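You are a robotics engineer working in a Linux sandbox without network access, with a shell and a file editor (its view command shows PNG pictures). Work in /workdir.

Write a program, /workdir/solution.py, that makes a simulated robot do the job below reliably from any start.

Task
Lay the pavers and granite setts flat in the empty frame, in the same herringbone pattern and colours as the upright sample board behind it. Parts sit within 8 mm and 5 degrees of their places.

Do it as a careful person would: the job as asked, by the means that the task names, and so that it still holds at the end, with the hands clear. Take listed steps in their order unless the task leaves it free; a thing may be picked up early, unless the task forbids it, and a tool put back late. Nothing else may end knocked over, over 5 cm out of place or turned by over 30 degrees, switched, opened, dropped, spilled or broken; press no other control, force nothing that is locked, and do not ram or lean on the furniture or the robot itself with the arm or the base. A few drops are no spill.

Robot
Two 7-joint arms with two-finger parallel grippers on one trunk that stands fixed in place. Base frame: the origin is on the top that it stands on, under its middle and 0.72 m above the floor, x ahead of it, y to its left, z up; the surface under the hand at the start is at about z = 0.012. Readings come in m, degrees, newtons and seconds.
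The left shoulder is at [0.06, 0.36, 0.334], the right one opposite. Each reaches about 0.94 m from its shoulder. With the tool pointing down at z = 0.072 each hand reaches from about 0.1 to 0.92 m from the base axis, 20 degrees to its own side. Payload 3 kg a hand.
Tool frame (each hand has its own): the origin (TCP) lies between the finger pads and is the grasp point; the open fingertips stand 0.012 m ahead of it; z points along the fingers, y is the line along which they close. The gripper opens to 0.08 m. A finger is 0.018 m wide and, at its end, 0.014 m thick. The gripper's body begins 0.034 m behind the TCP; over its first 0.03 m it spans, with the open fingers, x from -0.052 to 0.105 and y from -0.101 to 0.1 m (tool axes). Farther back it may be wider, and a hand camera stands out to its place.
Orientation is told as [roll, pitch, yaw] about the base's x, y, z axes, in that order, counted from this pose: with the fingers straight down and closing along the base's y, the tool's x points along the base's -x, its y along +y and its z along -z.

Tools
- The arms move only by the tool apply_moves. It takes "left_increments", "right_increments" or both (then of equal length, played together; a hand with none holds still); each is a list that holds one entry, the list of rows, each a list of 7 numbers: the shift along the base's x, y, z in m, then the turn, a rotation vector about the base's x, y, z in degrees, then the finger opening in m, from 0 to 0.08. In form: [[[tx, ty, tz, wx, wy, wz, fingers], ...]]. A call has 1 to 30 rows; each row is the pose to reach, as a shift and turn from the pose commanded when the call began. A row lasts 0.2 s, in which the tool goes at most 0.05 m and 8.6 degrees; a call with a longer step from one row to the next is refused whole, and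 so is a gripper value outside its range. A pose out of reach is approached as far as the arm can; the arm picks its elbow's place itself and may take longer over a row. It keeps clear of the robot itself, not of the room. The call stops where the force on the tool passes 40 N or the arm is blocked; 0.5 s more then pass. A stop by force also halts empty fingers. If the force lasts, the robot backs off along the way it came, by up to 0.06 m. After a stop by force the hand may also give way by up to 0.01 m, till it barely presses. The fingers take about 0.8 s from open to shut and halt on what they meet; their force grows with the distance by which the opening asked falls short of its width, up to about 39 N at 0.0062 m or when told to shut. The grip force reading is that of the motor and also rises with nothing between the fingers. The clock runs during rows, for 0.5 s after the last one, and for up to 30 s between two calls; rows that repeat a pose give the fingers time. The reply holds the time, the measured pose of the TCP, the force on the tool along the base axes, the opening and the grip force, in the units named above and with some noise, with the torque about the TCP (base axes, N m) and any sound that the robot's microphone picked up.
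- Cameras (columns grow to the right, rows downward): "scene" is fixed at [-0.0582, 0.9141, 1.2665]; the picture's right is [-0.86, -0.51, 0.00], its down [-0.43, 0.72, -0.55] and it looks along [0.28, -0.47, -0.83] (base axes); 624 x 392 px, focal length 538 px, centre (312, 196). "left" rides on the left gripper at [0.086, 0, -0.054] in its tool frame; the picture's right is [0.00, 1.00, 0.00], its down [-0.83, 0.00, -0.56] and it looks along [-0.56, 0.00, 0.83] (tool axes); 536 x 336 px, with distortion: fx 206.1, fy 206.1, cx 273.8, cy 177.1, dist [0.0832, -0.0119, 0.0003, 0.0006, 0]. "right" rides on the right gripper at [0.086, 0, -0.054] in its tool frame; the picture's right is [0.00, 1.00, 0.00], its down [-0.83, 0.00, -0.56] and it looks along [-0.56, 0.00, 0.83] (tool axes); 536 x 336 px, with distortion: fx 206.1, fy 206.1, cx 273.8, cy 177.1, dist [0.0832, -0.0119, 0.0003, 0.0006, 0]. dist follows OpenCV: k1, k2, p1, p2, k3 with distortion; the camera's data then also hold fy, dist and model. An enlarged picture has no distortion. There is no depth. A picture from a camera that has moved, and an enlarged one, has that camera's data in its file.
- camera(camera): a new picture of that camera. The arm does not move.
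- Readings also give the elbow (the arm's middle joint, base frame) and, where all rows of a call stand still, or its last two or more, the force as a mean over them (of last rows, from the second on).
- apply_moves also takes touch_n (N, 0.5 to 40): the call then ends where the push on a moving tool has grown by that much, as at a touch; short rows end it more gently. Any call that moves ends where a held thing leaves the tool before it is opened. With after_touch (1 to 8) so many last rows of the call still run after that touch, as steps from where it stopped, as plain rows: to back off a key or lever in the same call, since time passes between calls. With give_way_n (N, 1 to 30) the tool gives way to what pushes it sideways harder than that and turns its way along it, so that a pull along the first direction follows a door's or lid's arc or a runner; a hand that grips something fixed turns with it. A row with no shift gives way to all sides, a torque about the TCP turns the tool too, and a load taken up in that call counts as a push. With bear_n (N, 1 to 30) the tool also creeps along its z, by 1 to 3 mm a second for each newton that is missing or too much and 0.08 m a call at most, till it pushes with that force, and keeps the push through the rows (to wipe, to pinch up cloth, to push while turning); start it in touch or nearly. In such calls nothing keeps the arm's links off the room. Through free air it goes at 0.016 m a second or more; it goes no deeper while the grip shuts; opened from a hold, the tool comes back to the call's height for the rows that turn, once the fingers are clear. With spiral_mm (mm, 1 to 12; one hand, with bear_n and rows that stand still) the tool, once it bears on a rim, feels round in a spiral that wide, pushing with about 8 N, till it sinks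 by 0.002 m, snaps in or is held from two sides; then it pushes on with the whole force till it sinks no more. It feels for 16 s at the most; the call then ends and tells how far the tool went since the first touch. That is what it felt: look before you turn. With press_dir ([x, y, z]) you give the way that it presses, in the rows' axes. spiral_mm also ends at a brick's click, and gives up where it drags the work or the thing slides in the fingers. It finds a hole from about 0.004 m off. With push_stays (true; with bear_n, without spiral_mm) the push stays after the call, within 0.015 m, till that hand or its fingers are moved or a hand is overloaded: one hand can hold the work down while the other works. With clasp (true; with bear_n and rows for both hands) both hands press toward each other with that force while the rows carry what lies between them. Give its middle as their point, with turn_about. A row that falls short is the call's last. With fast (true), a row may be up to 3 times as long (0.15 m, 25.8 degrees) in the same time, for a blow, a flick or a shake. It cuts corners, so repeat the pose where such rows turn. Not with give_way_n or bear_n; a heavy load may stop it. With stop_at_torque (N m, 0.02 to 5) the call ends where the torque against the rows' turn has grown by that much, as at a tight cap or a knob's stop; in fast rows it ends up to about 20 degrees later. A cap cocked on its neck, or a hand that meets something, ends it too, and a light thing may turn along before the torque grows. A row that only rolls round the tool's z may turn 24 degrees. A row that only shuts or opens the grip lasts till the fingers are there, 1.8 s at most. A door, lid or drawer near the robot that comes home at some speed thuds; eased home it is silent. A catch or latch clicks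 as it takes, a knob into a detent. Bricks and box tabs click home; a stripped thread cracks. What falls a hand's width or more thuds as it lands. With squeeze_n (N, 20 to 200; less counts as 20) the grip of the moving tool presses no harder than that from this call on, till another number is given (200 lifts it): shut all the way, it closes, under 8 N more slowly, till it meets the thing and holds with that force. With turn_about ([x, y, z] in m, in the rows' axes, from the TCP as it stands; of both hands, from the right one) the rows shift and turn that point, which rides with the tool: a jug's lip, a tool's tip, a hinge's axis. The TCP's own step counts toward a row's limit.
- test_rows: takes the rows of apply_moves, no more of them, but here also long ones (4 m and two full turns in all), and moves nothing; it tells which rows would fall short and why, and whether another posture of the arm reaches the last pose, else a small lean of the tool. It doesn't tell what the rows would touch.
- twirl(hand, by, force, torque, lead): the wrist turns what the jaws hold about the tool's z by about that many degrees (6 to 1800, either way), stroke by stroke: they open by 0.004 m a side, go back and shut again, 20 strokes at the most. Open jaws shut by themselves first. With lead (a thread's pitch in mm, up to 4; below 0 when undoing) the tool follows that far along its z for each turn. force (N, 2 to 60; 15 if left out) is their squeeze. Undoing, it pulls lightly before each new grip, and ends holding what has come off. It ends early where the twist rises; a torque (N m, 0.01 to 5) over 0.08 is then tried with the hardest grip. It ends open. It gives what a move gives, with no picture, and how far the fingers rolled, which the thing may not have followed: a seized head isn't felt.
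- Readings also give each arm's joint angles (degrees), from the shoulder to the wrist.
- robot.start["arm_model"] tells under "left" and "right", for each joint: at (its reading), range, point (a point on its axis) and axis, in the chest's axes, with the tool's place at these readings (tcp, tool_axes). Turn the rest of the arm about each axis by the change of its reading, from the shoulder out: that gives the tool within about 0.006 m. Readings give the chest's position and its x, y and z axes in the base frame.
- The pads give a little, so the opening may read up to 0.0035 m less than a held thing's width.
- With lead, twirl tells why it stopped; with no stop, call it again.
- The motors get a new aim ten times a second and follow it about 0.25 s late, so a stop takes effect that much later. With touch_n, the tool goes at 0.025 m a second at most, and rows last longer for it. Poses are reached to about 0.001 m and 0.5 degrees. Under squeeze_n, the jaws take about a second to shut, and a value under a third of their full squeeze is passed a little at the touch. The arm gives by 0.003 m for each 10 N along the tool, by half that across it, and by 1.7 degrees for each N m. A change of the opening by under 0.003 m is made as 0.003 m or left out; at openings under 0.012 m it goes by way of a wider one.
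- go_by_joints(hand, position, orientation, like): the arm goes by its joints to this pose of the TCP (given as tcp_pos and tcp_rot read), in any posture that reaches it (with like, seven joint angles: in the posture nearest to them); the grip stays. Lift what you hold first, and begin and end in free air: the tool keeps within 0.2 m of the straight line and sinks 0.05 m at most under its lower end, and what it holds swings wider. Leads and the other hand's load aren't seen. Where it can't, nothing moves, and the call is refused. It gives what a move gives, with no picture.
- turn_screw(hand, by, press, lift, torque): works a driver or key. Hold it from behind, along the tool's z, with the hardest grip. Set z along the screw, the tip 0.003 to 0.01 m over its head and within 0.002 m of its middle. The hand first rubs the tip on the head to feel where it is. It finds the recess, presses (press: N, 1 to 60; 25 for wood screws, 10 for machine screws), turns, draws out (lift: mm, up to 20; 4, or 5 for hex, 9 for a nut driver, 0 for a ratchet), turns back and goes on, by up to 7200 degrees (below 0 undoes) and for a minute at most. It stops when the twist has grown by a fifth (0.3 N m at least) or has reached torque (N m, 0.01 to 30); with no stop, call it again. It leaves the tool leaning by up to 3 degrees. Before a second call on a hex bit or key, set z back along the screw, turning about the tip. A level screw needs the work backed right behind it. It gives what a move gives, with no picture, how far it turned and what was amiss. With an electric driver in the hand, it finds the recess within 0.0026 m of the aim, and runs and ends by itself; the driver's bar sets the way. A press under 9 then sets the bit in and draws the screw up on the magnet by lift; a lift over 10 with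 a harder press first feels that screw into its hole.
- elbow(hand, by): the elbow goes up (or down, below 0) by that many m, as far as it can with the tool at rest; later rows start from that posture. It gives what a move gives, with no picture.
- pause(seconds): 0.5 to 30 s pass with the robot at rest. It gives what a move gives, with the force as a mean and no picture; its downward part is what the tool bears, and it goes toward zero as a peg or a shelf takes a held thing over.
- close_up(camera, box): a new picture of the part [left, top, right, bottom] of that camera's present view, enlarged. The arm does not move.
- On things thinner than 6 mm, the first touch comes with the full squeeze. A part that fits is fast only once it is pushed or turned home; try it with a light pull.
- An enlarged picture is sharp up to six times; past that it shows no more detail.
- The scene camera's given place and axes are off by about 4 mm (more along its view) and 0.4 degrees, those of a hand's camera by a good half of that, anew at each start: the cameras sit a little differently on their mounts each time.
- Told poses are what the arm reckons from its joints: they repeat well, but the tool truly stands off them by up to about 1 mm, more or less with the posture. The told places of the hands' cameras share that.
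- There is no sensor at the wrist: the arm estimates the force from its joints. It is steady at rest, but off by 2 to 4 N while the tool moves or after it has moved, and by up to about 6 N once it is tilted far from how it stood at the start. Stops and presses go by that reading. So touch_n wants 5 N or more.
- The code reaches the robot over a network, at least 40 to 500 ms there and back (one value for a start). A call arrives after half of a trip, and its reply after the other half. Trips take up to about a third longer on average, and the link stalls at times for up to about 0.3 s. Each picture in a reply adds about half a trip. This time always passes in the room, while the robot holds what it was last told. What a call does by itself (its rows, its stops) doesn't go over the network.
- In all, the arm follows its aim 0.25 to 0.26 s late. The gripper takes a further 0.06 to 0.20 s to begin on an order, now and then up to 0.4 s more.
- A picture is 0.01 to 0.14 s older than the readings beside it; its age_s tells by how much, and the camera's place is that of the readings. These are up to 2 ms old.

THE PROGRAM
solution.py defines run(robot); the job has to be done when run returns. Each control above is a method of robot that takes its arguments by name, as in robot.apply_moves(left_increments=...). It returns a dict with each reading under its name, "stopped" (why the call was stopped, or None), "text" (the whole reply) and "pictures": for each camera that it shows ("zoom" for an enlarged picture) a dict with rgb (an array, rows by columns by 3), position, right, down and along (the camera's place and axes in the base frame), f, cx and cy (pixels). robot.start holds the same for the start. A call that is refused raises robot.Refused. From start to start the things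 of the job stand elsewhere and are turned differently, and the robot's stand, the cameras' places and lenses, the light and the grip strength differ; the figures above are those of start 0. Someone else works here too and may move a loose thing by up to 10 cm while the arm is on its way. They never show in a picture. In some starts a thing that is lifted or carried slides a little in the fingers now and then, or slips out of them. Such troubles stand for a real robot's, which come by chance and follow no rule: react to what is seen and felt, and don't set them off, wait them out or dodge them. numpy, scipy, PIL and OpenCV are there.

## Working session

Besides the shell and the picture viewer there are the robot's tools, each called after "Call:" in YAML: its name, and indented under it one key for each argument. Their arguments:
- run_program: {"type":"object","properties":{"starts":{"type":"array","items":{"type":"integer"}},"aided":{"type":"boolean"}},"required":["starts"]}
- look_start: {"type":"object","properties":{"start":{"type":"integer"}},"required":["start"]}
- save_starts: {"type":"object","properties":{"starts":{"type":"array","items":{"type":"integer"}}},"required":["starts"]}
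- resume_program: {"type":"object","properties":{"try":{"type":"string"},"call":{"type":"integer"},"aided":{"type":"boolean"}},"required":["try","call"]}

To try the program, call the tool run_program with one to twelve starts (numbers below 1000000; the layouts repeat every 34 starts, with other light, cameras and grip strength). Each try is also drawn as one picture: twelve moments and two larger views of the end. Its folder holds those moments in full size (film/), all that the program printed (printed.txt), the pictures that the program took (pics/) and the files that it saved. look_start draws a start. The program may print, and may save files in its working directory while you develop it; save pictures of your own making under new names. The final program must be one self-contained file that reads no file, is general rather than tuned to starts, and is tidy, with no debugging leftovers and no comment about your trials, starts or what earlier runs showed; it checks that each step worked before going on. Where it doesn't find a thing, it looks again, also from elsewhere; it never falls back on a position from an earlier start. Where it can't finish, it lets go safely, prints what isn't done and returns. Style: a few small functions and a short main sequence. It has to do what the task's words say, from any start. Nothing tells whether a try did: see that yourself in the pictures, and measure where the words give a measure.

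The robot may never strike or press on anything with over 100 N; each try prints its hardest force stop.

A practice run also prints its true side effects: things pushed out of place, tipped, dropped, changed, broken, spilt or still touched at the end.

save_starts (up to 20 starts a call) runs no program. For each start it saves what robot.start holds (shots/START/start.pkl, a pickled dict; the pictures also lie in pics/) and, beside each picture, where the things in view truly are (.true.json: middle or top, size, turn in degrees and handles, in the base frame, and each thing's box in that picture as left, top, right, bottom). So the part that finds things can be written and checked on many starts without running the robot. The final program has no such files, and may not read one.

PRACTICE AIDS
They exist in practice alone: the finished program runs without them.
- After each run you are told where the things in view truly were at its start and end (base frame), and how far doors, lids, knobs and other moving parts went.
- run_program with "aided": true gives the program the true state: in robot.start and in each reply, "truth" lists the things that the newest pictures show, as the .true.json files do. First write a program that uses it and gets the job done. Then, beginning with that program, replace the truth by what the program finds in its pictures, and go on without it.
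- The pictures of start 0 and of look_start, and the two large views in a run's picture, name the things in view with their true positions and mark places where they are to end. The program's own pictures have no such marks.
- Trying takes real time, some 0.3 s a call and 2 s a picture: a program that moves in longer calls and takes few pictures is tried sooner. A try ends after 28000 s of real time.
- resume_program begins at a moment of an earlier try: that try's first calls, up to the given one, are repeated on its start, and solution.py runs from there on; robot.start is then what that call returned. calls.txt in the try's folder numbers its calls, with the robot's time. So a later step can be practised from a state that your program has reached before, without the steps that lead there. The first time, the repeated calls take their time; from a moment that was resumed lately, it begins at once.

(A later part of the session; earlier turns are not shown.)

View /workdir/runs/026_start102/film.png

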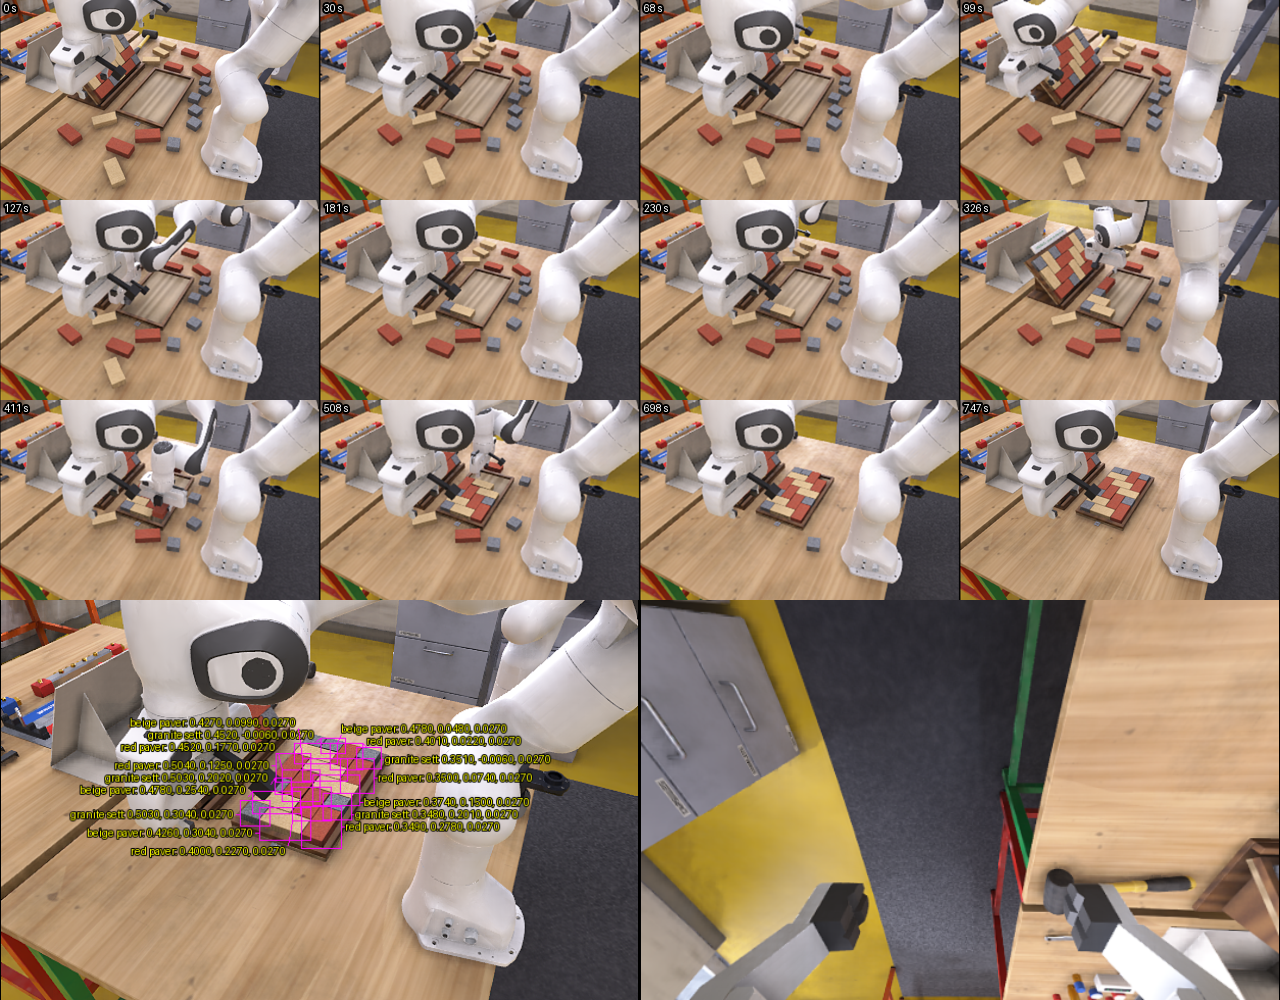

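Call:
run_program:
  starts: [20,21,22,23,24,25,26,27,28,29,30,31]

```text
start 20: the program ran to its end; ended at 820 s after 449 calls; force stops 0; side effects: none; picture: runs/027_start20/film.png
truly, at the start (base frame, m): granite sett middle [0.211, 0.084, 0.015], turned -102.0 degrees; beige paver middle [0.564, -0.415, 0.015], turned -12.0 degrees; beige paver middle [0.564, -0.209, 0.015], turned 21.0 degrees; granite sett middle [0.2, 0.006, 0.015], turned -95.0 degrees; red paver middle [0.386, 0.399, 0.015], turned 8.0 degrees; red paver middle [0.618, 0.432, 0.015], turned -32.0 degrees; red paver middle [0.399, 0.31, 0.015], turned -4.0 degrees; red paver middle [0.392, -0.221, 0.015], turned 14.0 degrees; granite sett middle [0.196, 0.176, 0.015], turned -98.0 degrees; beige paver middle [0.367, 0.489, 0.015], turned 19.0 degrees; beige paver middle [0.515, 0.341, 0.015], turned -87.0 degrees; beige paver middle [0.583, -0.303, 0.015], turned 12.0 degrees; granite sett middle [0.249, -0.077, 0.015], turned -65.0 degrees; granite sett middle [0.249, 0.276, 0.015], turned -117.0 degrees; red paver middle [0.336, -0.381, 0.015], turned -4.0 degrees; red paver middle [0.432, -0.301, 0.015], turned -2.0 degrees
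truly, at the end (base frame, m): granite sett middle [0.503, 0.205, 0.027], turned -180.0 degrees; beige paver middle [0.426, 0.205, 0.027], turned 0.0 degrees; beige paver middle [0.374, 0.051, 0.027], turned 0.0 degrees; granite sett middle [0.503, -0.104, 0.027], turned -180.0 degrees; red paver middle [0.347, -0.025, 0.027], turned -91.0 degrees; red paver middle [0.503, 0.025, 0.027], turned -90.0 degrees; red paver middle [0.401, -0.077, 0.027], turned -90.0 degrees; red paver middle [0.401, 0.128, 0.027], turned 90.0 degrees; granite sett middle [0.502, 0.102, 0.027], turned 180.0 degrees; beige paver middle [0.477, -0.051, 0.027], turned 1.0 degrees; beige paver middle [0.478, 0.155, 0.027], turned 0.0 degrees; beige paver middle [0.426, 0.0, 0.027], turned 0.0 degrees; granite sett middle [0.452, -0.103, 0.027], turned -91.0 degrees; granite sett middle [0.349, -0.103, 0.027], turned 88.0 degrees; red paver middle [0.451, 0.076, 0.027], turned -90.0 degrees; red paver middle [0.349, 0.18, 0.027], turned 89.0 degrees
All parts are laid.

start 21: the program ran to its end; ended at 638 s after 401 calls; force stops 0; side effects: none; picture: runs/027_start21/film.png
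truly, at the start (base frame, m): granite sett middle [0.257, -0.013, 0.015], turned -111.0 degrees; beige paver middle [0.55, -0.528, 0.015], turned 10.0 degrees; beige paver middle [0.534, -0.289, 0.015], turned -10.0 degrees; granite sett middle [0.25, -0.101, 0.015], turned -83.0 degrees; red paver middle [0.343, 0.313, 0.015], turned -17.0 degrees; red paver middle [0.558, 0.324, 0.015], turned -159.0 degrees; red paver middle [0.352, 0.204, 0.015], turned -2.0 degrees; red paver middle [0.348, -0.297, 0.015], turned -40.0 degrees; granite sett middle [0.17, -0.03, 0.015], turned -78.0 degrees; beige paver middle [0.344, 0.428, 0.015], turned 128.0 degrees; beige paver middle [0.527, 0.195, 0.015], turned -18.0 degrees; beige paver middle [0.565, -0.432, 0.015], turned -10.0 degrees; granite sett middle [0.25, -0.17, 0.015], turned -88.0 degrees; granite sett middle [0.238, 0.157, 0.015], turned 166.0 degrees; red paver middle [0.306, -0.48, 0.015], turned 7.0 degrees; red paver middle [0.422, -0.401, 0.015], turned 0.0 degrees
truly, at the end (base frame, m): granite sett middle [0.454, -0.202, 0.027], turned -90.0 degrees; beige paver middle [0.426, 0.105, 0.027], turned 0.0 degrees; beige paver middle [0.374, -0.049, 0.027], turned -1.0 degrees; granite sett middle [0.504, -0.206, 0.027], turned 0.0 degrees; red paver middle [0.349, 0.079, 0.027], turned -90.0 degrees; red paver middle [0.503, -0.075, 0.027], turned 90.0 degrees; red paver middle [0.4, -0.178, 0.027], turned 90.0 degrees; red paver middle [0.401, 0.028, 0.027], turned -90.0 degrees; granite sett middle [0.349, 0.002, 0.027], turned -90.0 degrees; beige paver middle [0.476, -0.151, 0.027], turned 180.0 degrees; beige paver middle [0.425, -0.1, 0.027], turned 0.0 degrees; beige paver middle [0.477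, 0.054, 0.027], turned 0.0 degrees; granite sett middle [0.347, -0.202, 0.027], turned -90.0 degrees; granite sett middle [0.502, 0.003, 0.027], turned 90.0 degrees; red paver middle [0.349, -0.126, 0.027], turned 90.0 degrees; red paver middle [0.452, -0.023, 0.027], turned 90.0 degrees
All parts are laid.

start 22: the program ran to its end; ended at 696 s after 471 calls; force stops 0; side effects: none; picture: runs/027_start22/film.png
truly, at the start (base frame, m): granite sett middle [0.267, 0.189, 0.015], turned -80.0 degrees; beige paver middle [0.56, -0.296, 0.015], turned -21.0 degrees; beige paver middle [0.568, -0.115, 0.015], turned 30.0 degrees; granite sett middle [0.248, 0.1, 0.015], turned -82.0 degrees; red paver middle [0.43, 0.527, 0.015], turned -11.0 degrees; red paver middle [0.565, 0.614, 0.015], turned 156.0 degrees; red paver middle [0.42, 0.431, 0.015], turned 21.0 degrees; red paver middle [0.351, -0.115, 0.015], turned 26.0 degrees; granite sett middle [0.217, 0.271, 0.015], turned -65.0 degrees; beige paver middle [0.401, 0.638, 0.015], turned 165.0 degrees; beige paver middle [0.632, 0.428, 0.015], turned 58.0 degrees; beige paver middle [0.554, -0.208, 0.015], turned -5.0 degrees; granite sett middle [0.272, 0.024, 0.015], turned -93.0 degrees; granite sett middle [0.229, 0.361, 0.015], turned 70.0 degrees; red paver middle [0.342, -0.315, 0.015], turned 139.0 degrees; red paver middle [0.4, -0.215, 0.015], turned 3.0 degrees
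truly, at the end (base frame, m): granite sett middle [0.504, -0.005, 0.027], turned -90.0 degrees; beige paver middle [0.477, 0.047, 0.027], turned 0.0 degrees; beige paver middle [0.427, 0.304, 0.027], turned 0.0 degrees; granite sett middle [0.346, 0.2, 0.027], turned 180.0 degrees; red paver middle [0.348, 0.278, 0.027], turned -89.0 degrees; red paver middle [0.503, 0.124, 0.027], turned 90.0 degrees; red paver middle [0.349, 0.073, 0.027], turned -90.0 degrees; red paver middle [0.453, 0.176, 0.027], turned 89.0 degrees; granite sett middle [0.504, 0.201, 0.027], turned 180.0 degrees; beige paver middle [0.478, 0.253, 0.027], turned 180.0 degrees; beige paver middle [0.376, 0.15, 0.027], turned 180.0 degrees; beige paver middle [0.427, 0.099, 0.027], turned 0.0 degrees; granite sett middle [0.451, -0.005, 0.027], turned -90.0 degrees; granite sett middle [0.349, -0.004, 0.027], turned 89.0 degrees; red paver middle [0.4, 0.023, 0.027], turned 90.0 degrees; red paver middle [0.402, 0.226, 0.027], turned 90.0 degrees
All parts are laid.

start 23: the program ran to its end; ended at 720 s after 462 calls; force stops 0; side effects: none; picture: runs/027_start23/film.png
truly, at the start (base frame, m): granite sett middle [0.216, 0.187, 0.015], turned -75.0 degrees; beige paver middle [0.578, -0.336, 0.015], turned -32.0 degrees; beige paver middle [0.555, -0.12, 0.015], turned 19.0 degrees; granite sett middle [0.233, 0.11, 0.015], turned -74.0 degrees; red paver middle [0.382, 0.503, 0.015], turned -13.0 degrees; red paver middle [0.598, 0.566, 0.015], turned -40.0 degrees; red paver middle [0.35, 0.416, 0.015], turned 4.0 degrees; red paver middle [0.358, -0.087, 0.015], turned 17.0 degrees; granite sett middle [0.268, 0.264, 0.015], turned -82.0 degrees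; beige paver middle [0.311, 0.62, 0.015], turned -159.0 degrees; beige paver middle [0.533, 0.381, 0.015], turned -32.0 degrees; beige paver middle [0.588, -0.233, 0.015], turned -6.0 degrees; granite sett middle [0.226, 0.0, 0.015], turned -83.0 degrees; granite sett middle [0.249, 0.35, 0.015], turned -110.0 degrees; red paver middle [0.391, -0.323, 0.015], turned -2.0 degrees; red paver middle [0.315, -0.189, 0.015], turned 5.0 degrees
truly, at the end (base frame, m): granite sett middle [0.502, 0.202, 0.027], turned -90.0 degrees; beige paver middle [0.477, 0.253, 0.027], turned 180.0 degrees; beige paver middle [0.426, 0.305, 0.027], turned 0.0 degrees; granite sett middle [0.503, 0.306, 0.027], turned -180.0 degrees; red paver middle [0.348, 0.279, 0.027], turned -90.0 degrees; red paver middle [0.504, 0.126, 0.027], turned -90.0 degrees; red paver middle [0.4, 0.021, 0.027], turned -90.0 degrees; red paver middle [0.347, 0.073, 0.027], turned -89.0 degrees; granite sett middle [0.451, -0.005, 0.027], turned -91.0 degrees; beige paver middle [0.426, 0.1, 0.027], turned 180.0 degrees; beige paver middle [0.477, 0.049, 0.027], turned 180.0 degrees; beige paver middle [0.374, 0.151, 0.027], turned 0.0 degrees; granite sett middle [0.503, -0.003, 0.027], turned 0.0 degrees; granite sett middle [0.348, -0.005, 0.027], turned 87.0 degrees; red paver middle [0.4, 0.228, 0.027], turned 90.0 degrees; red paver middle [0.452, 0.177, 0.027], turned -90.0 degrees
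All parts are laid.

start 24: the program ran to its end; ended at 670 s after 437 calls; force stops 0; side effects: none; picture: runs/027_start24/film.png
truly, at the start (base frame, m): granite sett middle [0.202, 0.195, 0.015], turned -77.0 degrees; beige paver middle [0.54, -0.322, 0.015], turned 5.0 degrees; beige paver middle [0.588, -0.131, 0.015], turned -6.0 degrees; granite sett middle [0.26, 0.121, 0.015], turned -89.0 degrees; red paver middle [0.4, 0.504, 0.015], turned -11.0 degrees; red paver middle [0.675, 0.538, 0.015], turned 38.0 degrees; red paver middle [0.406, 0.402, 0.015], turned -15.0 degrees; red paver middle [0.443, -0.127, 0.015], turned -8.0 degrees; granite sett middle [0.244, 0.277, 0.015], turned -128.0 degrees; beige paver middle [0.545, 0.533, 0.015], turned 4.0 degrees; beige paver middle [0.568, 0.406, 0.015], turned 7.0 degrees; beige paver middle [0.582, -0.212, 0.015], turned 5.0 degrees; granite sett middle [0.247, 0.003, 0.015], turned 59.0 degrees; granite sett middle [0.253, 0.4, 0.015], turned 145.0 degrees; red paver middle [0.357, -0.322, 0.015], turned -30.0 degrees; red paver middle [0.324, -0.212, 0.015], turned -5.0 degrees
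truly, at the end (base frame, m): granite sett middle [0.503, 0.202, 0.027], turned 180.0 degrees; beige paver middle [0.426, 0.304, 0.027], turned 0.0 degrees; beige paver middle [0.478, 0.048, 0.027], turned 0.0 degrees; granite sett middle [0.503, 0.305, 0.027], turned -90.0 degrees; red paver middle [0.453, 0.176, 0.027], turned -90.0 degrees; red paver middle [0.401, 0.228, 0.027], turned 90.0 degrees; red paver middle [0.35, 0.074, 0.027], turned -90.0 degrees; red paver middle [0.503, 0.125, 0.027], turned 90.0 degrees; granite sett middle [0.452, -0.004, 0.027], turned 91.0 degrees; beige paver middle [0.478, 0.253, 0.027], turned 0.0 degrees; beige paver middle [0.376, 0.15, 0.027], turned 0.0 degrees; beige paver middle [0.426, 0.099, 0.027], turned 0.0 degrees; granite sett middle [0.349, 0.2, 0.027], turned 91.0 degrees; granite sett middle [0.348, -0.004, 0.027], turned 180.0 degrees; red paver middle [0.348, 0.279, 0.027], turned -89.0 degrees; red paver middle [0.401, 0.022, 0.027], turned -91.0 degrees
All parts are laid.

start 25: the program ran to its end; ended at 830 s after 469 calls; force stops 0; side effects: none; picture: runs/027_start25/film.png
truly, at the start (base frame, m): granite sett middle [0.262, 0.084, 0.015], turned -167.0 degrees; beige paver middle [0.569, -0.426, 0.015], turned 1.0 degrees; beige paver middle [0.563, -0.188, 0.015], turned 1.0 degrees; granite sett middle [0.249, 0.007, 0.015], turned -95.0 degrees; red paver middle [0.382, 0.413, 0.015], turned 0.0 degrees; red paver middle [0.586, 0.488, 0.015], turned 17.0 degrees; red paver middle [0.402, 0.305, 0.015], turned 14.0 degrees; red paver middle [0.399, -0.223, 0.015], turned -3.0 degrees; granite sett middle [0.217, 0.177, 0.015], turned -106.0 degrees; beige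 paver middle [0.346, 0.52, 0.015], turned -13.0 degrees; beige paver middle [0.66, 0.314, 0.015], turned -99.0 degrees; beige paver middle [0.603, -0.305, 0.015], turned -12.0 degrees; granite sett middle [0.244, -0.067, 0.015], turned -80.0 degrees; granite sett middle [0.251, 0.3, 0.015], turned 84.0 degrees; red paver middle [0.374, -0.378, 0.015], turned 1.0 degrees; red paver middle [0.415, -0.305, 0.015], turned -2.0 degrees
truly, at the end (base frame, m): granite sett middle [0.502, -0.106, 0.027], turned -180.0 degrees; beige paver middle [0.426, 0.204, 0.027], turned 0.0 degrees; beige paver middle [0.478, 0.153, 0.027], turned 0.0 degrees; granite sett middle [0.451, -0.105, 0.027], turned -90.0 degrees; red paver middle [0.452, 0.075, 0.027], turned -90.0 degrees; red paver middle [0.503, 0.024, 0.027], turned -90.0 degrees; red paver middle [0.347, 0.178, 0.027], turned -89.0 degrees; red paver middle [0.401, 0.127, 0.027], turned 90.0 degrees; granite sett middle [0.502, 0.103, 0.027], turned -180.0 degrees; beige paver middle [0.477, -0.052, 0.027], turned 0.0 degrees; beige paver middle [0.374, 0.05, 0.027], turned 1.0 degrees; beige paver middle [0.426, -0.002, 0.027], turned 0.0 degrees; granite sett middle [0.349, 0.102, 0.027], turned 2.0 degrees; granite sett middle [0.35, -0.106, 0.027], turned -90.0 degrees; red paver middle [0.401, -0.078, 0.027], turned 90.0 degrees; red paver middle [0.348, -0.028, 0.027], turned 90.0 degrees
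All parts are laid.

start 26: the program ran to its end; ended at 637 s after 361 calls; force stops 0; side effects: none; picture: runs/027_start26/film.png
truly, at the start (base frame, m): granite sett middle [0.258, 0.09, 0.015], turned -94.0 degrees; beige paver middle [0.58, -0.406, 0.015], turned 11.0 degrees; beige paver middle [0.571, -0.212, 0.015], turned 23.0 degrees; granite sett middle [0.254, 0.001, 0.015], turned -106.0 degrees; red paver middle [0.381, 0.434, 0.015], turned 11.0 degrees; red paver middle [0.504, 0.518, 0.015], turned 101.0 degrees; red paver middle [0.394, 0.322, 0.015], turned 5.0 degrees; red paver middle [0.422, -0.194, 0.015], turned 1.0 degrees; granite sett middle [0.18, 0.139, 0.015], turned -70.0 degrees; beige paver middle [0.294, 0.54, 0.015], turned -176.0 degrees; beige paver middle [0.651, 0.283, 0.015], turned 5.0 degrees; beige paver middle [0.577, -0.316, 0.015], turned -4.0 degrees; granite sett middle [0.177, 0.027, 0.015], turned -175.0 degrees; granite sett middle [0.143, 0.219, 0.015], turned 14.0 degrees; red paver middle [0.399, -0.432, 0.015], turned 162.0 degrees; red paver middle [0.413, -0.319, 0.015], turned -10.0 degrees
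truly, at the end (base frame, m): granite sett middle [0.258, 0.09, 0.015], turned -94.0 degrees; beige paver middle [0.478, 0.155, 0.027], turned 0.0 degrees; beige paver middle [0.427, 0.207, 0.027], turned 0.0 degrees; granite sett middle [0.254, 0.001, 0.015], turned -106.0 degrees; red paver middle [0.349, 0.181, 0.027], turned -90.0 degrees; red paver middle [0.504, 0.024, 0.027], turned 90.0 degrees; red paver middle [0.402, 0.131, 0.027], turned -90.0 degrees; red paver middle [0.422, -0.194, 0.015], turned 1.0 degrees; granite sett middle [0.503, 0.206, 0.027], turned 180.0 degrees; beige paver middle [0.427, 0.0, 0.027], turned -179.0 degrees; beige paver middle [0.651, 0.283, 0.015], turned 5.0 degrees; beige paver middle [0.375, 0.051, 0.027], turned 1.0 degrees; granite sett middle [0.35, 0.104, 0.027], turned 180.0 degrees; granite sett middle [0.143, 0.219, 0.015], turned 14.0 degrees; red paver middle [0.399, -0.432, 0.015], turned 162.0 degrees; red paver middle [0.452, 0.078, 0.027], turned 89.0 degrees
Not laid: grey, grey, grey, red, red, beige

start 27: the program ran to its end; ended at 1162 s after 663 calls; force stops 0; side effects: none; picture: runs/027_start27/film.png
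truly, at the start (base frame, m): granite sett middle [0.194, 0.148, 0.015], turned -86.0 degrees; beige paver middle [0.514, -0.379, 0.015], turned 26.0 degrees; beige paver middle [0.505, -0.145, 0.015], turned 27.0 degrees; granite sett middle [0.228, 0.069, 0.015], turned -97.0 degrees; red paver middle [0.365, 0.455, 0.015], turned 1.0 degrees; red paver middle [0.514, 0.497, 0.015], turned 126.0 degrees; red paver middle [0.352, 0.384, 0.015], turned 0.0 degrees; red paver middle [0.373, -0.166, 0.015], turned -22.0 degrees; granite sett middle [0.202, 0.226, 0.015], turned -90.0 degrees; beige paver middle [0.28, 0.566, 0.015], turned 2.0 degrees; beige paver middle [0.513, 0.344, 0.015], turned -156.0 degrees; beige paver middle [0.513, -0.291, 0.015], turned 0.0 degrees; granite sett middle [0.187, -0.047, 0.015], turned -76.0 degrees; granite sett middle [0.083, 0.196, 0.015], turned -66.0 degrees; red paver middle [0.336, -0.341, 0.015], turned -11.0 degrees; red paver middle [0.341, -0.256, 0.015], turned 5.0 degrees
truly, at the end (base frame, m): granite sett middle [0.452, -0.056, 0.027], turned -179.0 degrees; beige paver middle [0.427, 0.203, 0.027], turned 0.0 degrees; beige paver middle [0.377, 0.255, 0.027], turned 1.0 degrees; granite sett middle [0.299, 0.152, 0.027], turned -91.0 degrees; red paver middle [0.352, -0.029, 0.027], turned -90.0 degrees; red paver middle [0.453, 0.074, 0.027], turned 90.0 degrees; red paver middle [0.298, 0.024, 0.027], turned 90.0 degrees; red paver middle [0.402, 0.127, 0.027], turned -90.0 degrees; granite sett middle [0.402, -0.053, 0.027], turned -90.0 degrees; beige paver middle [0.428, -0.002, 0.027], turned 0.0 degrees; beige paver middle [0.376, 0.05, 0.027], turned 180.0 degrees; beige paver middle [0.324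, 0.101, 0.027], turned 0.0 degrees; granite sett middle [0.452, 0.152, 0.027], turned 0.0 degrees; granite sett middle [0.299, -0.055, 0.027], turned -180.0 degrees; red paver middle [0.299, 0.229, 0.027], turned -90.0 degrees; red paver middle [0.351, 0.178, 0.027], turned -90.0 degrees
All parts are laid.

start 28: the program ran to its end; ended at 901 s after 466 calls; force stops 0; side effects: none; picture: runs/027_start28/film.png
truly, at the start (base frame, m): granite sett middle [0.219, 0.141, 0.015], turned -81.0 degrees; beige paver middle [0.542, -0.366, 0.015], turned 37.0 degrees; beige paver middle [0.558, -0.152, 0.015], turned 20.0 degrees; granite sett middle [0.258, 0.067, 0.015], turned -76.0 degrees; red paver middle [0.474, 0.459, 0.015], turned 1.0 degrees; red paver middle [0.605, 0.534, 0.015], turned -34.0 degrees; red paver middle [0.371, 0.382, 0.015], turned -8.0 degrees; red paver middle [0.425, -0.175, 0.015], turned -11.0 degrees; granite sett middle [0.222, 0.229, 0.015], turned -166.0 degrees; beige paver middle [0.315, 0.561, 0.015], turned 29.0 degrees; beige paver middle [0.619, 0.36, 0.015], turned 93.0 degrees; beige paver middle [0.599, -0.261, 0.015], turned 9.0 degrees; granite sett middle [0.254, 0.329, 0.015], turned -54.0 degrees; red paver middle [0.377, -0.336, 0.015], turned -4.0 degrees; red paver middle [0.42, -0.265, 0.015], turned -2.0 degrees
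truly, at the end (base frame, m): granite sett middle [0.503, 0.151, 0.027], turned -91.0 degrees; beige paver middle [0.427, 0.255, 0.027], turned 0.0 degrees; beige paver middle [0.476, -0.002, 0.027], turned 0.0 degrees; granite sett middle [0.347, 0.152, 0.027], turned -90.0 degrees; red paver middle [0.452, 0.126, 0.027], turned -90.0 degrees; red paver middle [0.503, 0.075, 0.027], turned -91.0 degrees; red paver middle [0.402, 0.177, 0.027], turned -90.0 degrees; red paver middle [0.35, 0.229, 0.027], turned 90.0 degrees; granite sett middle [0.451, -0.056, 0.027], turned 91.0 degrees; beige paver middle [0.426, 0.05, 0.027], turned -1.0 degrees; beige paver middle [0.478, 0.204, 0.027], turned 180.0 degrees; beige paver middle [0.375, 0.101, 0.027], turned 0.0 degrees; granite sett middle [0.504, -0.056, 0.027], turned -90.0 degrees; granite sett middle [0.348, -0.055, 0.027], turned -87.0 degrees; red paver middle [0.349, 0.023, 0.027], turned 90.0 degrees; red paver middle [0.4, -0.027, 0.027], turned 90.0 degrees
All parts are laid.

start 29: the program ran to its end; ended at 797 s after 453 calls; force stops 0; side effects: none; picture: runs/027_start29/film.png
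truly, at the start (base frame, m): granite sett middle [0.271, 0.19, 0.015], turned -99.0 degrees; beige paver middle [0.593, -0.318, 0.015], turned -100.0 degrees; beige paver middle [0.566, -0.119, 0.015], turned -1.0 degrees; granite sett middle [0.25, 0.11, 0.015], turned -91.0 degrees; red paver middle [0.397, 0.504, 0.015], turned -8.0 degrees; red paver middle [0.601, 0.534, 0.015], turned -95.0 degrees; red paver middle [0.404, 0.411, 0.015], turned 8.0 degrees; red paver middle [0.396, -0.118, 0.015], turned -13.0 degrees; granite sett middle [0.236, 0.286, 0.015], turned -62.0 degrees; beige paver middle [0.416, 0.59, 0.015], turned -1.0 degrees; beige paver middle [0.631, 0.412, 0.015], turned -25.0 degrees; beige paver middle [0.565, -0.204, 0.015], turned -5.0 degrees; granite sett middle [0.258, 0.033, 0.015], turned -9.0 degrees; granite sett middle [0.249, 0.45, 0.015], turned -48.0 degrees; red paver middle [0.448, -0.333, 0.015], turned 5.0 degrees; red paver middle [0.383, -0.236, 0.015], turned -173.0 degrees
truly, at the end (base frame, m): granite sett middle [0.453, -0.005, 0.027], turned -90.0 degrees; beige paver middle [0.427, 0.305, 0.027], turned 180.0 degrees; beige paver middle [0.375, 0.15, 0.027], turned 0.0 degrees; granite sett middle [0.504, 0.202, 0.027], turned -179.0 degrees; red paver middle [0.401, 0.022, 0.027], turned -90.0 degrees; red paver middle [0.504, 0.124, 0.027], turned -90.0 degrees; red paver middle [0.348, 0.074, 0.027], turned -88.0 degrees; red paver middle [0.453, 0.175, 0.027], turned -90.0 degrees; granite sett middle [0.504, 0.305, 0.027], turned 180.0 degrees; beige paver middle [0.478, 0.048, 0.027], turned 0.0 degrees; beige paver middle [0.427, 0.099, 0.027], turned -1.0 degrees; beige paver middle [0.478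, 0.254, 0.027], turned 0.0 degrees; granite sett middle [0.347, 0.201, 0.027], turned 0.0 degrees; granite sett middle [0.349, -0.004, 0.027], turned -90.0 degrees; red paver middle [0.401, 0.227, 0.027], turned 90.0 degrees; red paver middle [0.348, 0.279, 0.027], turned -91.0 degrees
All parts are laid.

start 30: the program ran to its end; ended at 704 s after 432 calls; force stops 0; side effects: none; picture: runs/027_start30/film.png
truly, at the start (base frame, m): granite sett middle [0.205, 0.092, 0.015], turned -79.0 degrees; beige paver middle [0.571, -0.4, 0.015], turned 26.0 degrees; beige paver middle [0.563, -0.188, 0.015], turned 8.0 degrees; granite sett middle [0.226, 0.015, 0.015], turned -73.0 degrees; red paver middle [0.387, 0.41, 0.015], turned -7.0 degrees; red paver middle [0.626, 0.506, 0.015], turned 32.0 degrees; red paver middle [0.398, 0.29, 0.015], turned 18.0 degrees; red paver middle [0.42, -0.214, 0.015], turned 23.0 degrees; granite sett middle [0.238, 0.162, 0.015], turned -90.0 degrees; beige paver middle [0.44, 0.488, 0.015], turned 8.0 degrees; beige paver middle [0.546, 0.272, 0.015], turned -13.0 degrees; beige paver middle [0.557, -0.267, 0.015], turned 0.0 degrees; granite sett middle [0.224, -0.077, 0.015], turned -76.0 degrees; red paver middle [0.335, -0.401, 0.015], turned -28.0 degrees; red paver middle [0.415, -0.305, 0.015], turned -2.0 degrees; granite sett middle [0.311, -0.247, 0.015], turned 86.0 degrees
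truly, at the end (base frame, m): granite sett middle [0.502, 0.102, 0.027], turned 180.0 degrees; beige paver middle [0.427, 0.205, 0.027], turned 1.0 degrees; beige paver middle [0.426, 0.0, 0.027], turned 0.0 degrees; granite sett middle [0.503, -0.103, 0.027], turned -89.0 degrees; red paver middle [0.503, 0.025, 0.027], turned -90.0 degrees; red paver middle [0.452, 0.076, 0.027], turned -90.0 degrees; red paver middle [0.349, -0.026, 0.027], turned -90.0 degrees; red paver middle [0.401, 0.128, 0.027], turned 90.0 degrees; granite sett middle [0.35, 0.102, 0.027], turned -179.0 degrees; beige paver middle [0.478, 0.153, 0.027], turned 0.0 degrees; beige paver middle [0.477, -0.051, 0.027], turned 0.0 degrees; beige paver middle [0.375, 0.051, 0.027], turned 1.0 degrees; granite sett middle [0.504, 0.206, 0.027], turned 0.0 degrees; granite sett middle [0.348, -0.106, 0.027], turned -179.0 degrees; red paver middle [0.401, -0.077, 0.027], turned -90.0 degrees; red paver middle [0.35, 0.179, 0.027], turned 91.0 degrees
All parts are laid.

start 31: the program ran to its end; ended at 743 s after 454 calls; force stops 0; side effects: none; picture: runs/027_start31/film.png
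truly, at the start (base frame, m): granite sett middle [0.209, 0.094, 0.015], turned 127.0 degrees; beige paver middle [0.566, -0.376, 0.015], turned 1.0 degrees; beige paver middle [0.584, -0.2, 0.015], turned 71.0 degrees; granite sett middle [0.217, 0.016, 0.015], turned -84.0 degrees; red paver middle [0.378, 0.396, 0.015], turned -1.0 degrees; red paver middle [0.553, 0.428, 0.015], turned -2.0 degrees; red paver middle [0.388, 0.317, 0.015], turned -5.0 degrees; red paver middle [0.427, -0.208, 0.015], turned 9.0 degrees; granite sett middle [0.247, 0.175, 0.015], turned -89.0 degrees; beige paver middle [0.392, 0.468, 0.015], turned 0.0 degrees; beige paver middle [0.542, 0.34, 0.015], turned -28.0 degrees; beige paver middle [0.543, -0.306, 0.015], turned 3.0 degrees; granite sett middle [0.266, -0.07, 0.015], turned -87.0 degrees; granite sett middle [0.208, 0.262, 0.015], turned -102.0 degrees; red paver middle [0.346, -0.408, 0.015], turned -3.0 degrees; red paver middle [0.345, -0.315, 0.015], turned -25.0 degrees
truly, at the end (base frame, m): granite sett middle [0.503, 0.204, 0.027], turned 0.0 degrees; beige paver middle [0.374, 0.051, 0.027], turned 0.0 degrees; beige paver middle [0.427, 0.205, 0.027], turned 0.0 degrees; granite sett middle [0.503, 0.102, 0.027], turned 180.0 degrees; red paver middle [0.401, -0.078, 0.027], turned -90.0 degrees; red paver middle [0.503, 0.025, 0.027], turned -90.0 degrees; red paver middle [0.351, 0.179, 0.027], turned -90.0 degrees; red paver middle [0.402, 0.128, 0.027], turned 90.0 degrees; granite sett middle [0.452, -0.103, 0.027], turned -90.0 degrees; beige paver middle [0.478, -0.052, 0.027], turned 0.0 degrees; beige paver middle [0.478, 0.153, 0.027], turned 0.0 degrees; beige paver middle [0.426, -0.001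, 0.027], turned 0.0 degrees; granite sett middle [0.503, -0.103, 0.027], turned -89.0 degrees; granite sett middle [0.347, -0.103, 0.027], turned 92.0 degrees; red paver middle [0.349, -0.025, 0.027], turned 90.0 degrees; red paver middle [0.453, 0.076, 0.027], turned -90.0 degrees
All parts are laid.
```

View /workdir/runs/027_start26/film.png

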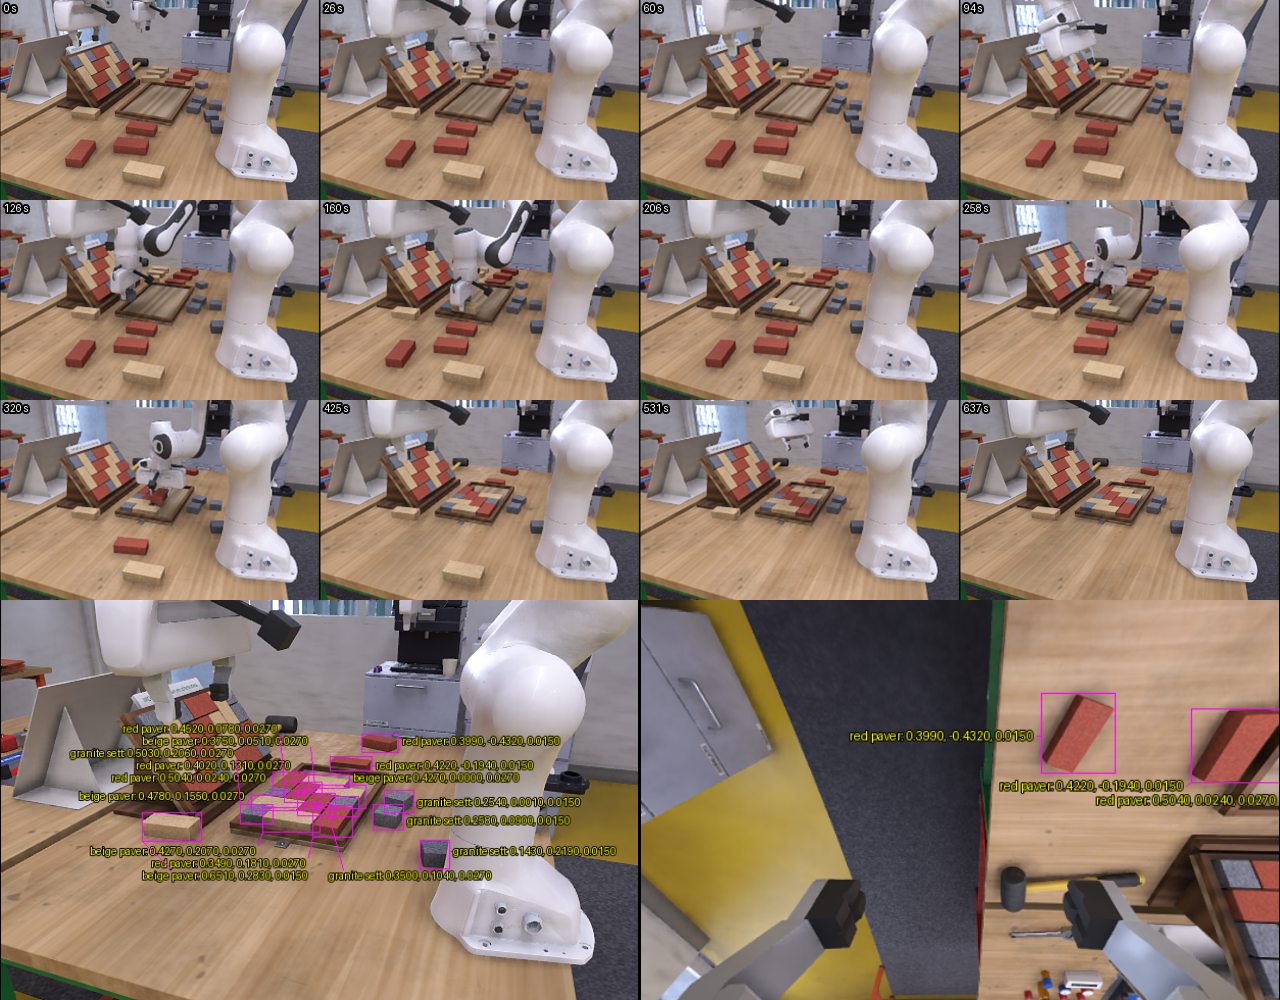

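```bash
cd /workdir; ls runs/027_start26/pics | wc -l; ls runs/027_start26/pics | tail -50 | tr '\n' ' '; tail -130 runs/027_start26/calls.txt | awk '{printf "%s:%s:%s ", $1,$2,$4}'
```

```text
198
339_zoom.json 339_zoom.png 344_zoom.json 344_zoom.png 346_zoom.json 346_zoom.png 348_zoom.json 348_zoom.png 350_zoom.json 350_zoom.png 354_zoom.json 354_zoom.png 357_zoom.json 357_zoom.png 359_zoom.json 359_zoom.png 361_zoom.json 361_zoom.png 365_zoom.json 365_zoom.png 367_zoom.json 367_zoom.png 370_zoom.json 370_zoom.png 372_zoom.json 372_zoom.png 376_zoom.json 376_zoom.png 378_zoom.json 378_zoom.png 380_zoom.json 380_zoom.png 382_zoom.json 382_zoom.png 387_zoom.json 387_zoom.png 389_zoom.json 389_zoom.png 391_zoom.json 391_zoom.png 393_zoom.json 393_zoom.png 397_zoom.json 397_zoom.png 400_zoom.json 400_zoom.png 402_zoom.json 402_zoom.png 404_zoom.json 404_zoom.png 232:382.5:apply_moves 233:385.1:apply_moves 234:386.3:apply_moves 235:387.5:apply_moves 236:388.7:apply_moves 237:388.8:test_rows 238:390.2:apply_moves 239:390.3:close_up 240:392.0:test_rows 241:392.2:test_rows 242:396.0:apply_moves 243:396.1:close_up 244:397.9:apply_moves 245:400.5:apply_moves 246:402.2:apply_moves 247:402.3:close_up 248:403.6:apply_moves 249:407.4:apply_moves 250:407.5:close_up 251:410.2:apply_moves 252:412.8:apply_moves 253:414.1:apply_moves 254:415.2:apply_moves 255:416.6:apply_moves 256:416.7:test_rows 257:417.9:apply_moves 258:418.0:close_up 259:424.5:apply_moves 260:425.3:go_by_joints 261:425.4:test_rows 262:425.5:test_rows 263:428.3:apply_moves 264:428.4:close_up 265:430.5:apply_moves 266:433.1:apply_moves 267:434.5:apply_moves 268:434.6:close_up 269:436.3:apply_moves 270:440.7:apply_moves 271:440.8:close_up 272:443.6:apply_moves 273:446.2:apply_moves 274:447.4:apply_moves 275:448.6:apply_moves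 276:449.8:apply_moves 277:449.9:test_rows 278:451.3:apply_moves 279:451.4:close_up 280:457.5:apply_moves 281:458.8:go_by_joints 282:463.4:apply_moves 283:463.5:close_up 284:467.4:apply_moves 285:467.5:close_up 286:471.8:apply_moves 287:471.9:close_up 288:474.9:apply_moves 289:475.1:close_up 290:479.1:apply_moves 291:480.0:go_by_joints 292:484.2:apply_moves 293:484.3:close_up 294:488.2:apply_moves 295:488.3:close_up 296:493.0:apply_moves 297:493.1:close_up 298:495.7:apply_moves 299:495.8:close_up 300:499.6:apply_moves 301:500.6:go_by_joints 302:505.2:apply_moves 303:505.3:close_up 304:509.4:apply_moves 305:509.5:close_up 306:514.0:apply_moves 307:514.1:close_up 308:517.0:apply_moves 309:517.1:close_up 310:521.4:apply_moves 311:522.4:go_by_joints 312:526.6:apply_moves 313:526.7:close_up 314:531.0:apply_moves 315:531.1:close_up 316:535.8:apply_moves 317:535.9:close_up 318:538.8:apply_moves 319:538.9:close_up 320:543.5:apply_moves 321:544.4:go_by_joints 322:549.0:apply_moves 323:549.1:close_up 324:553.5:apply_moves 325:553.6:close_up 326:559.6:apply_moves 327:559.7:close_up 328:563.8:apply_moves 329:563.9:close_up 330:568.4:apply_moves 331:569.5:go_by_joints 332:573.7:apply_moves 333:573.8:close_up 334:577.9:apply_moves 335:578.0:close_up 336:583.4:apply_moves 337:583.5:close_up 338:586.8:apply_moves 339:586.9:close_up 340:591.2:apply_moves 341:592.2:go_by_joints 342:596.8:apply_moves 343:596.9:close_up 344:601.3:apply_moves 345:601.4:close_up 346:606.1:apply_moves 347:606.2:close_up 348:609.4:apply_moves 349:609.5:close_up 350:613.9:apply_moves 351:614.8:go_by_joints 352:619.0:apply_moves 353:619.1:close_up 354:623.6:apply_moves 355:623.8:close_up 356:628.8:apply_moves 357:628.9:close_up 358:631.9:apply_moves 359:632.0:close_up 360:636.4:apply_moves 361:637.2:go_by_joints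 
```

```bash
cd /workdir && cp -r dev dev_v8 && python3 dev/build.py && cat tmp/mkres.py && cat tmp/d.py && cat tmp/ov.py && cat tmp/ed.py
```

```text
984 lines
# usage: mkres.py RUN PIC NMOVES -> builds a solution that goes on from the state after picture PIC (parts as at PIC+1)
import sys,os,pickle,base64
sys.path.insert(0,'/workdir')
os.system('python3 /workdir/dev/build.py')
from d import *
import solution as S
from solution import *
S.log=lambda *a:None
run,i,n=sys.argv[1],int(sys.argv[2]),int(sys.argv[3])
D=dumps(run)
def view(d): return View(load(d['path']),d['mount'],d['bias'],fingers(d['pose'],d['width'],0.004))
fr=Frame(D[-1]['frame'])
board,places=read_board(view(next(d for d in D if d['by']=='set_up')),fr)
last={d['hand']:(d['mount'],d['bias']) for d in D}
st=dict(frame=fr.pose.tolist(),board=board.tolist(),places=[(str(p.kind),p.size.tolist(),p.pose.tolist()) for p in places],parts=[(str(k),s.tolist(),p.tolist()) for k,s,p in D[i+1]['parts']],arms={k:(m.tolist(),b.tolist()) for k,(m,b) in last.items()})
src=open('/workdir/dev/p5_main.py').read()
open('/workdir/dev/t_res.py','w').write(src+f'''

def run(robot):
    st = {st!r}
    arms = [Arm(robot, "right"), Arm(robot, "left")]
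    for arm in arms:
        arm.mount[:], arm.bias = st["arms"][arm.name][0], np.array(st["arms"][arm.name][1]); arm.read(robot.start); arm.aim = arm.pose
    site = Site(Frame(np.array(st["frame"])), np.array(st["board"]), [Box(*p) for p in st["places"]])
    site.parts = [Box(*p) for p in st["parts"]]
    for _ in range({n}):
        if not site.empty() or not work(site, arms): break
''')
os.system('python3 /workdir/dev/build.py /workdir/dev/t_res.py')
import pickle,glob,sys,numpy as np
sys.path.insert(0,'/workdir/dev'); sys.path.insert(0,'/workdir/tmp')
from u import load
def dumps(run):
    D=[]
    try: f=open(f'/workdir/runs/{run}/dump.pkl','rb')
    except FileNotFoundError: return D
    while True:
        try: D.append(pickle.load(f))
        except EOFError: break
    for d,p in zip(D,sorted(glob.glob(f'/workdir/runs/{run}/pics/*zoom.png'),key=lambda p:int(p.split('/')[-1].split('_')[0]))): d['path']=p[:-4]
    return D
from d import *
from p1_vision import *
def view(d): return View(load(d['path']),d['mount'],d.get('bias',np.zeros(3)),fingers(d['pose'],d['width'],0.004))
KIND={'r':'red','b':'beige','g':'grey'}
def truths(d): return [(Box(KIND[t['name'][0]],SIZES[KIND[t['name'][0]]],at(*t['centre'],yaw=t['yaw'])),t['tilt']) for t in d['truth'] if 'tilt' in t and t['name'].split()[-1] in('paver','sett')]
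def draw(d,boxes,scale=1.5,label=''):
    v=view(d); im=cv2.resize(cv2.imread(d['path']+'.png'),None,fx=scale,fy=scale,interpolation=cv2.INTER_CUBIC)
    for b,c in boxes:
        P=placed(b.pose,np.array([[-1,-1,1],[1,-1,1],[1,1,1],[-1,1,1]])*b.size/2)
        if ((P-v.eye())@v.axes[2]).min()<0.01: continue
        for p in (v.project(P)+0.5)*scale-0.5:
            if abs(p).max()<3000: cv2.circle(im,tuple(int(round(x)) for x in p),2,c,-1)
    cv2.putText(im,label,(5,20),0,0.7,(0,0,255),2)
    return im
def sheet(ims,cols,path='/workdir/tmp/m1.png'):
    while len(ims)%cols: ims.append(ims[0]*0)
    cv2.imwrite(path,np.vstack([np.hstack(ims[i:i+cols]) for i in range(0,len(ims),cols)]))
def sub(p,a,b):
    s=open(p).read(); assert s.count(a)==1,(p,a,s.count(a)); open(p,'w').write(s.replace(a,b))
def between(p,a,b,new):
    s=open(p).read(); i=s.index(a); j=s.index(b,i) if b else len(s); open(p,'w').write(s[:i]+new+s[j:])
P1,P2,P3,P4,P5=['/workdir/dev/'+n for n in('p1_vision.py','p2_arm.py','p3_site.py','p4_steps.py','p5_main.py')]
```

Call:
run_program:
  starts: [26,27]
  aided: true

```text
start 26: the program ran to its end; ended at 640 s after 362 calls; force stops 0; side effects: none; picture: runs/028_start26/film.png
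truly, at the start (base frame, m): granite sett middle [0.258, 0.09, 0.015], turned -94.0 degrees; beige paver middle [0.58, -0.406, 0.015], turned 11.0 degrees; beige paver middle [0.571, -0.212, 0.015], turned 23.0 degrees; granite sett middle [0.254, 0.001, 0.015], turned -106.0 degrees; red paver middle [0.381, 0.434, 0.015], turned 11.0 degrees; red paver middle [0.504, 0.518, 0.015], turned 101.0 degrees; red paver middle [0.394, 0.322, 0.015], turned 5.0 degrees; red paver middle [0.422, -0.194, 0.015], turned 1.0 degrees; granite sett middle [0.18, 0.139, 0.015], turned -70.0 degrees; beige paver middle [0.294, 0.54, 0.015], turned -176.0 degrees; beige paver middle [0.651, 0.283, 0.015], turned 5.0 degrees; beige paver middle [0.577, -0.316, 0.015], turned -4.0 degrees; granite sett middle [0.177, 0.027, 0.015], turned -175.0 degrees; granite sett middle [0.143, 0.219, 0.015], turned 14.0 degrees; red paver middle [0.399, -0.432, 0.015], turned 162.0 degrees; red paver middle [0.413, -0.319, 0.015], turned -10.0 degrees
truly, at the end (base frame, m): granite sett middle [0.258, 0.09, 0.015], turned -94.0 degrees; beige paver middle [0.478, 0.155, 0.027], turned 0.0 degrees; beige paver middle [0.427, 0.206, 0.027], turned 0.0 degrees; granite sett middle [0.254, 0.001, 0.015], turned -106.0 degrees; red paver middle [0.35, 0.18, 0.027], turned -90.0 degrees; red paver middle [0.503, 0.026, 0.027], turned 90.0 degrees; red paver middle [0.401, 0.129, 0.027], turned -91.0 degrees; red paver middle [0.422, -0.194, 0.015], turned 1.0 degrees; granite sett middle [0.503, 0.205, 0.027], turned 180.0 degrees; beige paver middle [0.426, -0.001, 0.027], turned 179.0 degrees; beige paver middle [0.651, 0.283, 0.015], turned 5.0 degrees; beige paver middle [0.376, 0.051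, 0.027], turned 0.0 degrees; granite sett middle [0.349, 0.102, 0.027], turned 180.0 degrees; granite sett middle [0.143, 0.219, 0.015], turned 14.0 degrees; red paver middle [0.399, -0.432, 0.015], turned 162.0 degrees; red paver middle [0.452, 0.077, 0.027], turned 90.0 degrees
Not laid: grey, grey, grey, red, red, beige

start 27: the program ran to its end; ended at 943 s after 671 calls; force stops 0; side effects: none; picture: runs/028_start27/film.png
truly, at the start (base frame, m): granite sett middle [0.194, 0.148, 0.015], turned -86.0 degrees; beige paver middle [0.514, -0.379, 0.015], turned 26.0 degrees; beige paver middle [0.505, -0.145, 0.015], turned 27.0 degrees; granite sett middle [0.228, 0.069, 0.015], turned -97.0 degrees; red paver middle [0.365, 0.455, 0.015], turned 1.0 degrees; red paver middle [0.514, 0.497, 0.015], turned 126.0 degrees; red paver middle [0.352, 0.384, 0.015], turned 0.0 degrees; red paver middle [0.373, -0.166, 0.015], turned -22.0 degrees; granite sett middle [0.202, 0.226, 0.015], turned -90.0 degrees; beige paver middle [0.28, 0.566, 0.015], turned 2.0 degrees; beige paver middle [0.513, 0.344, 0.015], turned -156.0 degrees; beige paver middle [0.513, -0.291, 0.015], turned 0.0 degrees; granite sett middle [0.187, -0.047, 0.015], turned -76.0 degrees; granite sett middle [0.083, 0.196, 0.015], turned -66.0 degrees; red paver middle [0.336, -0.341, 0.015], turned -11.0 degrees; red paver middle [0.341, -0.256, 0.015], turned 5.0 degrees
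truly, at the end (base frame, m): granite sett middle [0.453, -0.054, 0.027], turned 180.0 degrees; beige paver middle [0.326, 0.101, 0.027], turned 0.0 degrees; beige paver middle [0.377, 0.255, 0.027], turned -1.0 degrees; granite sett middle [0.299, 0.152, 0.027], turned -90.0 degrees; red paver middle [0.35, -0.028, 0.027], turned -90.0 degrees; red paver middle [0.454, 0.074, 0.027], turned 90.0 degrees; red paver middle [0.298, 0.023, 0.027], turned 91.0 degrees; red paver middle [0.402, 0.127, 0.027], turned -90.0 degrees; granite sett middle [0.299, -0.055, 0.027], turned -87.0 degrees; beige paver middle [0.428, 0.203, 0.027], turned 0.0 degrees; beige paver middle [0.428, -0.002, 0.027], turned -180.0 degrees; beige paver middle [0.376, 0.049, 0.027], turned 0.0 degrees; granite sett middle [0.452, 0.152, 0.027], turned 0.0 degrees; granite sett middle [0.403, -0.056, 0.027], turned 178.0 degrees; red paver middle [0.299, 0.23, 0.027], turned -91.0 degrees; red paver middle [0.35, 0.177, 0.027], turned -90.0 degrees
All parts are laid.
```

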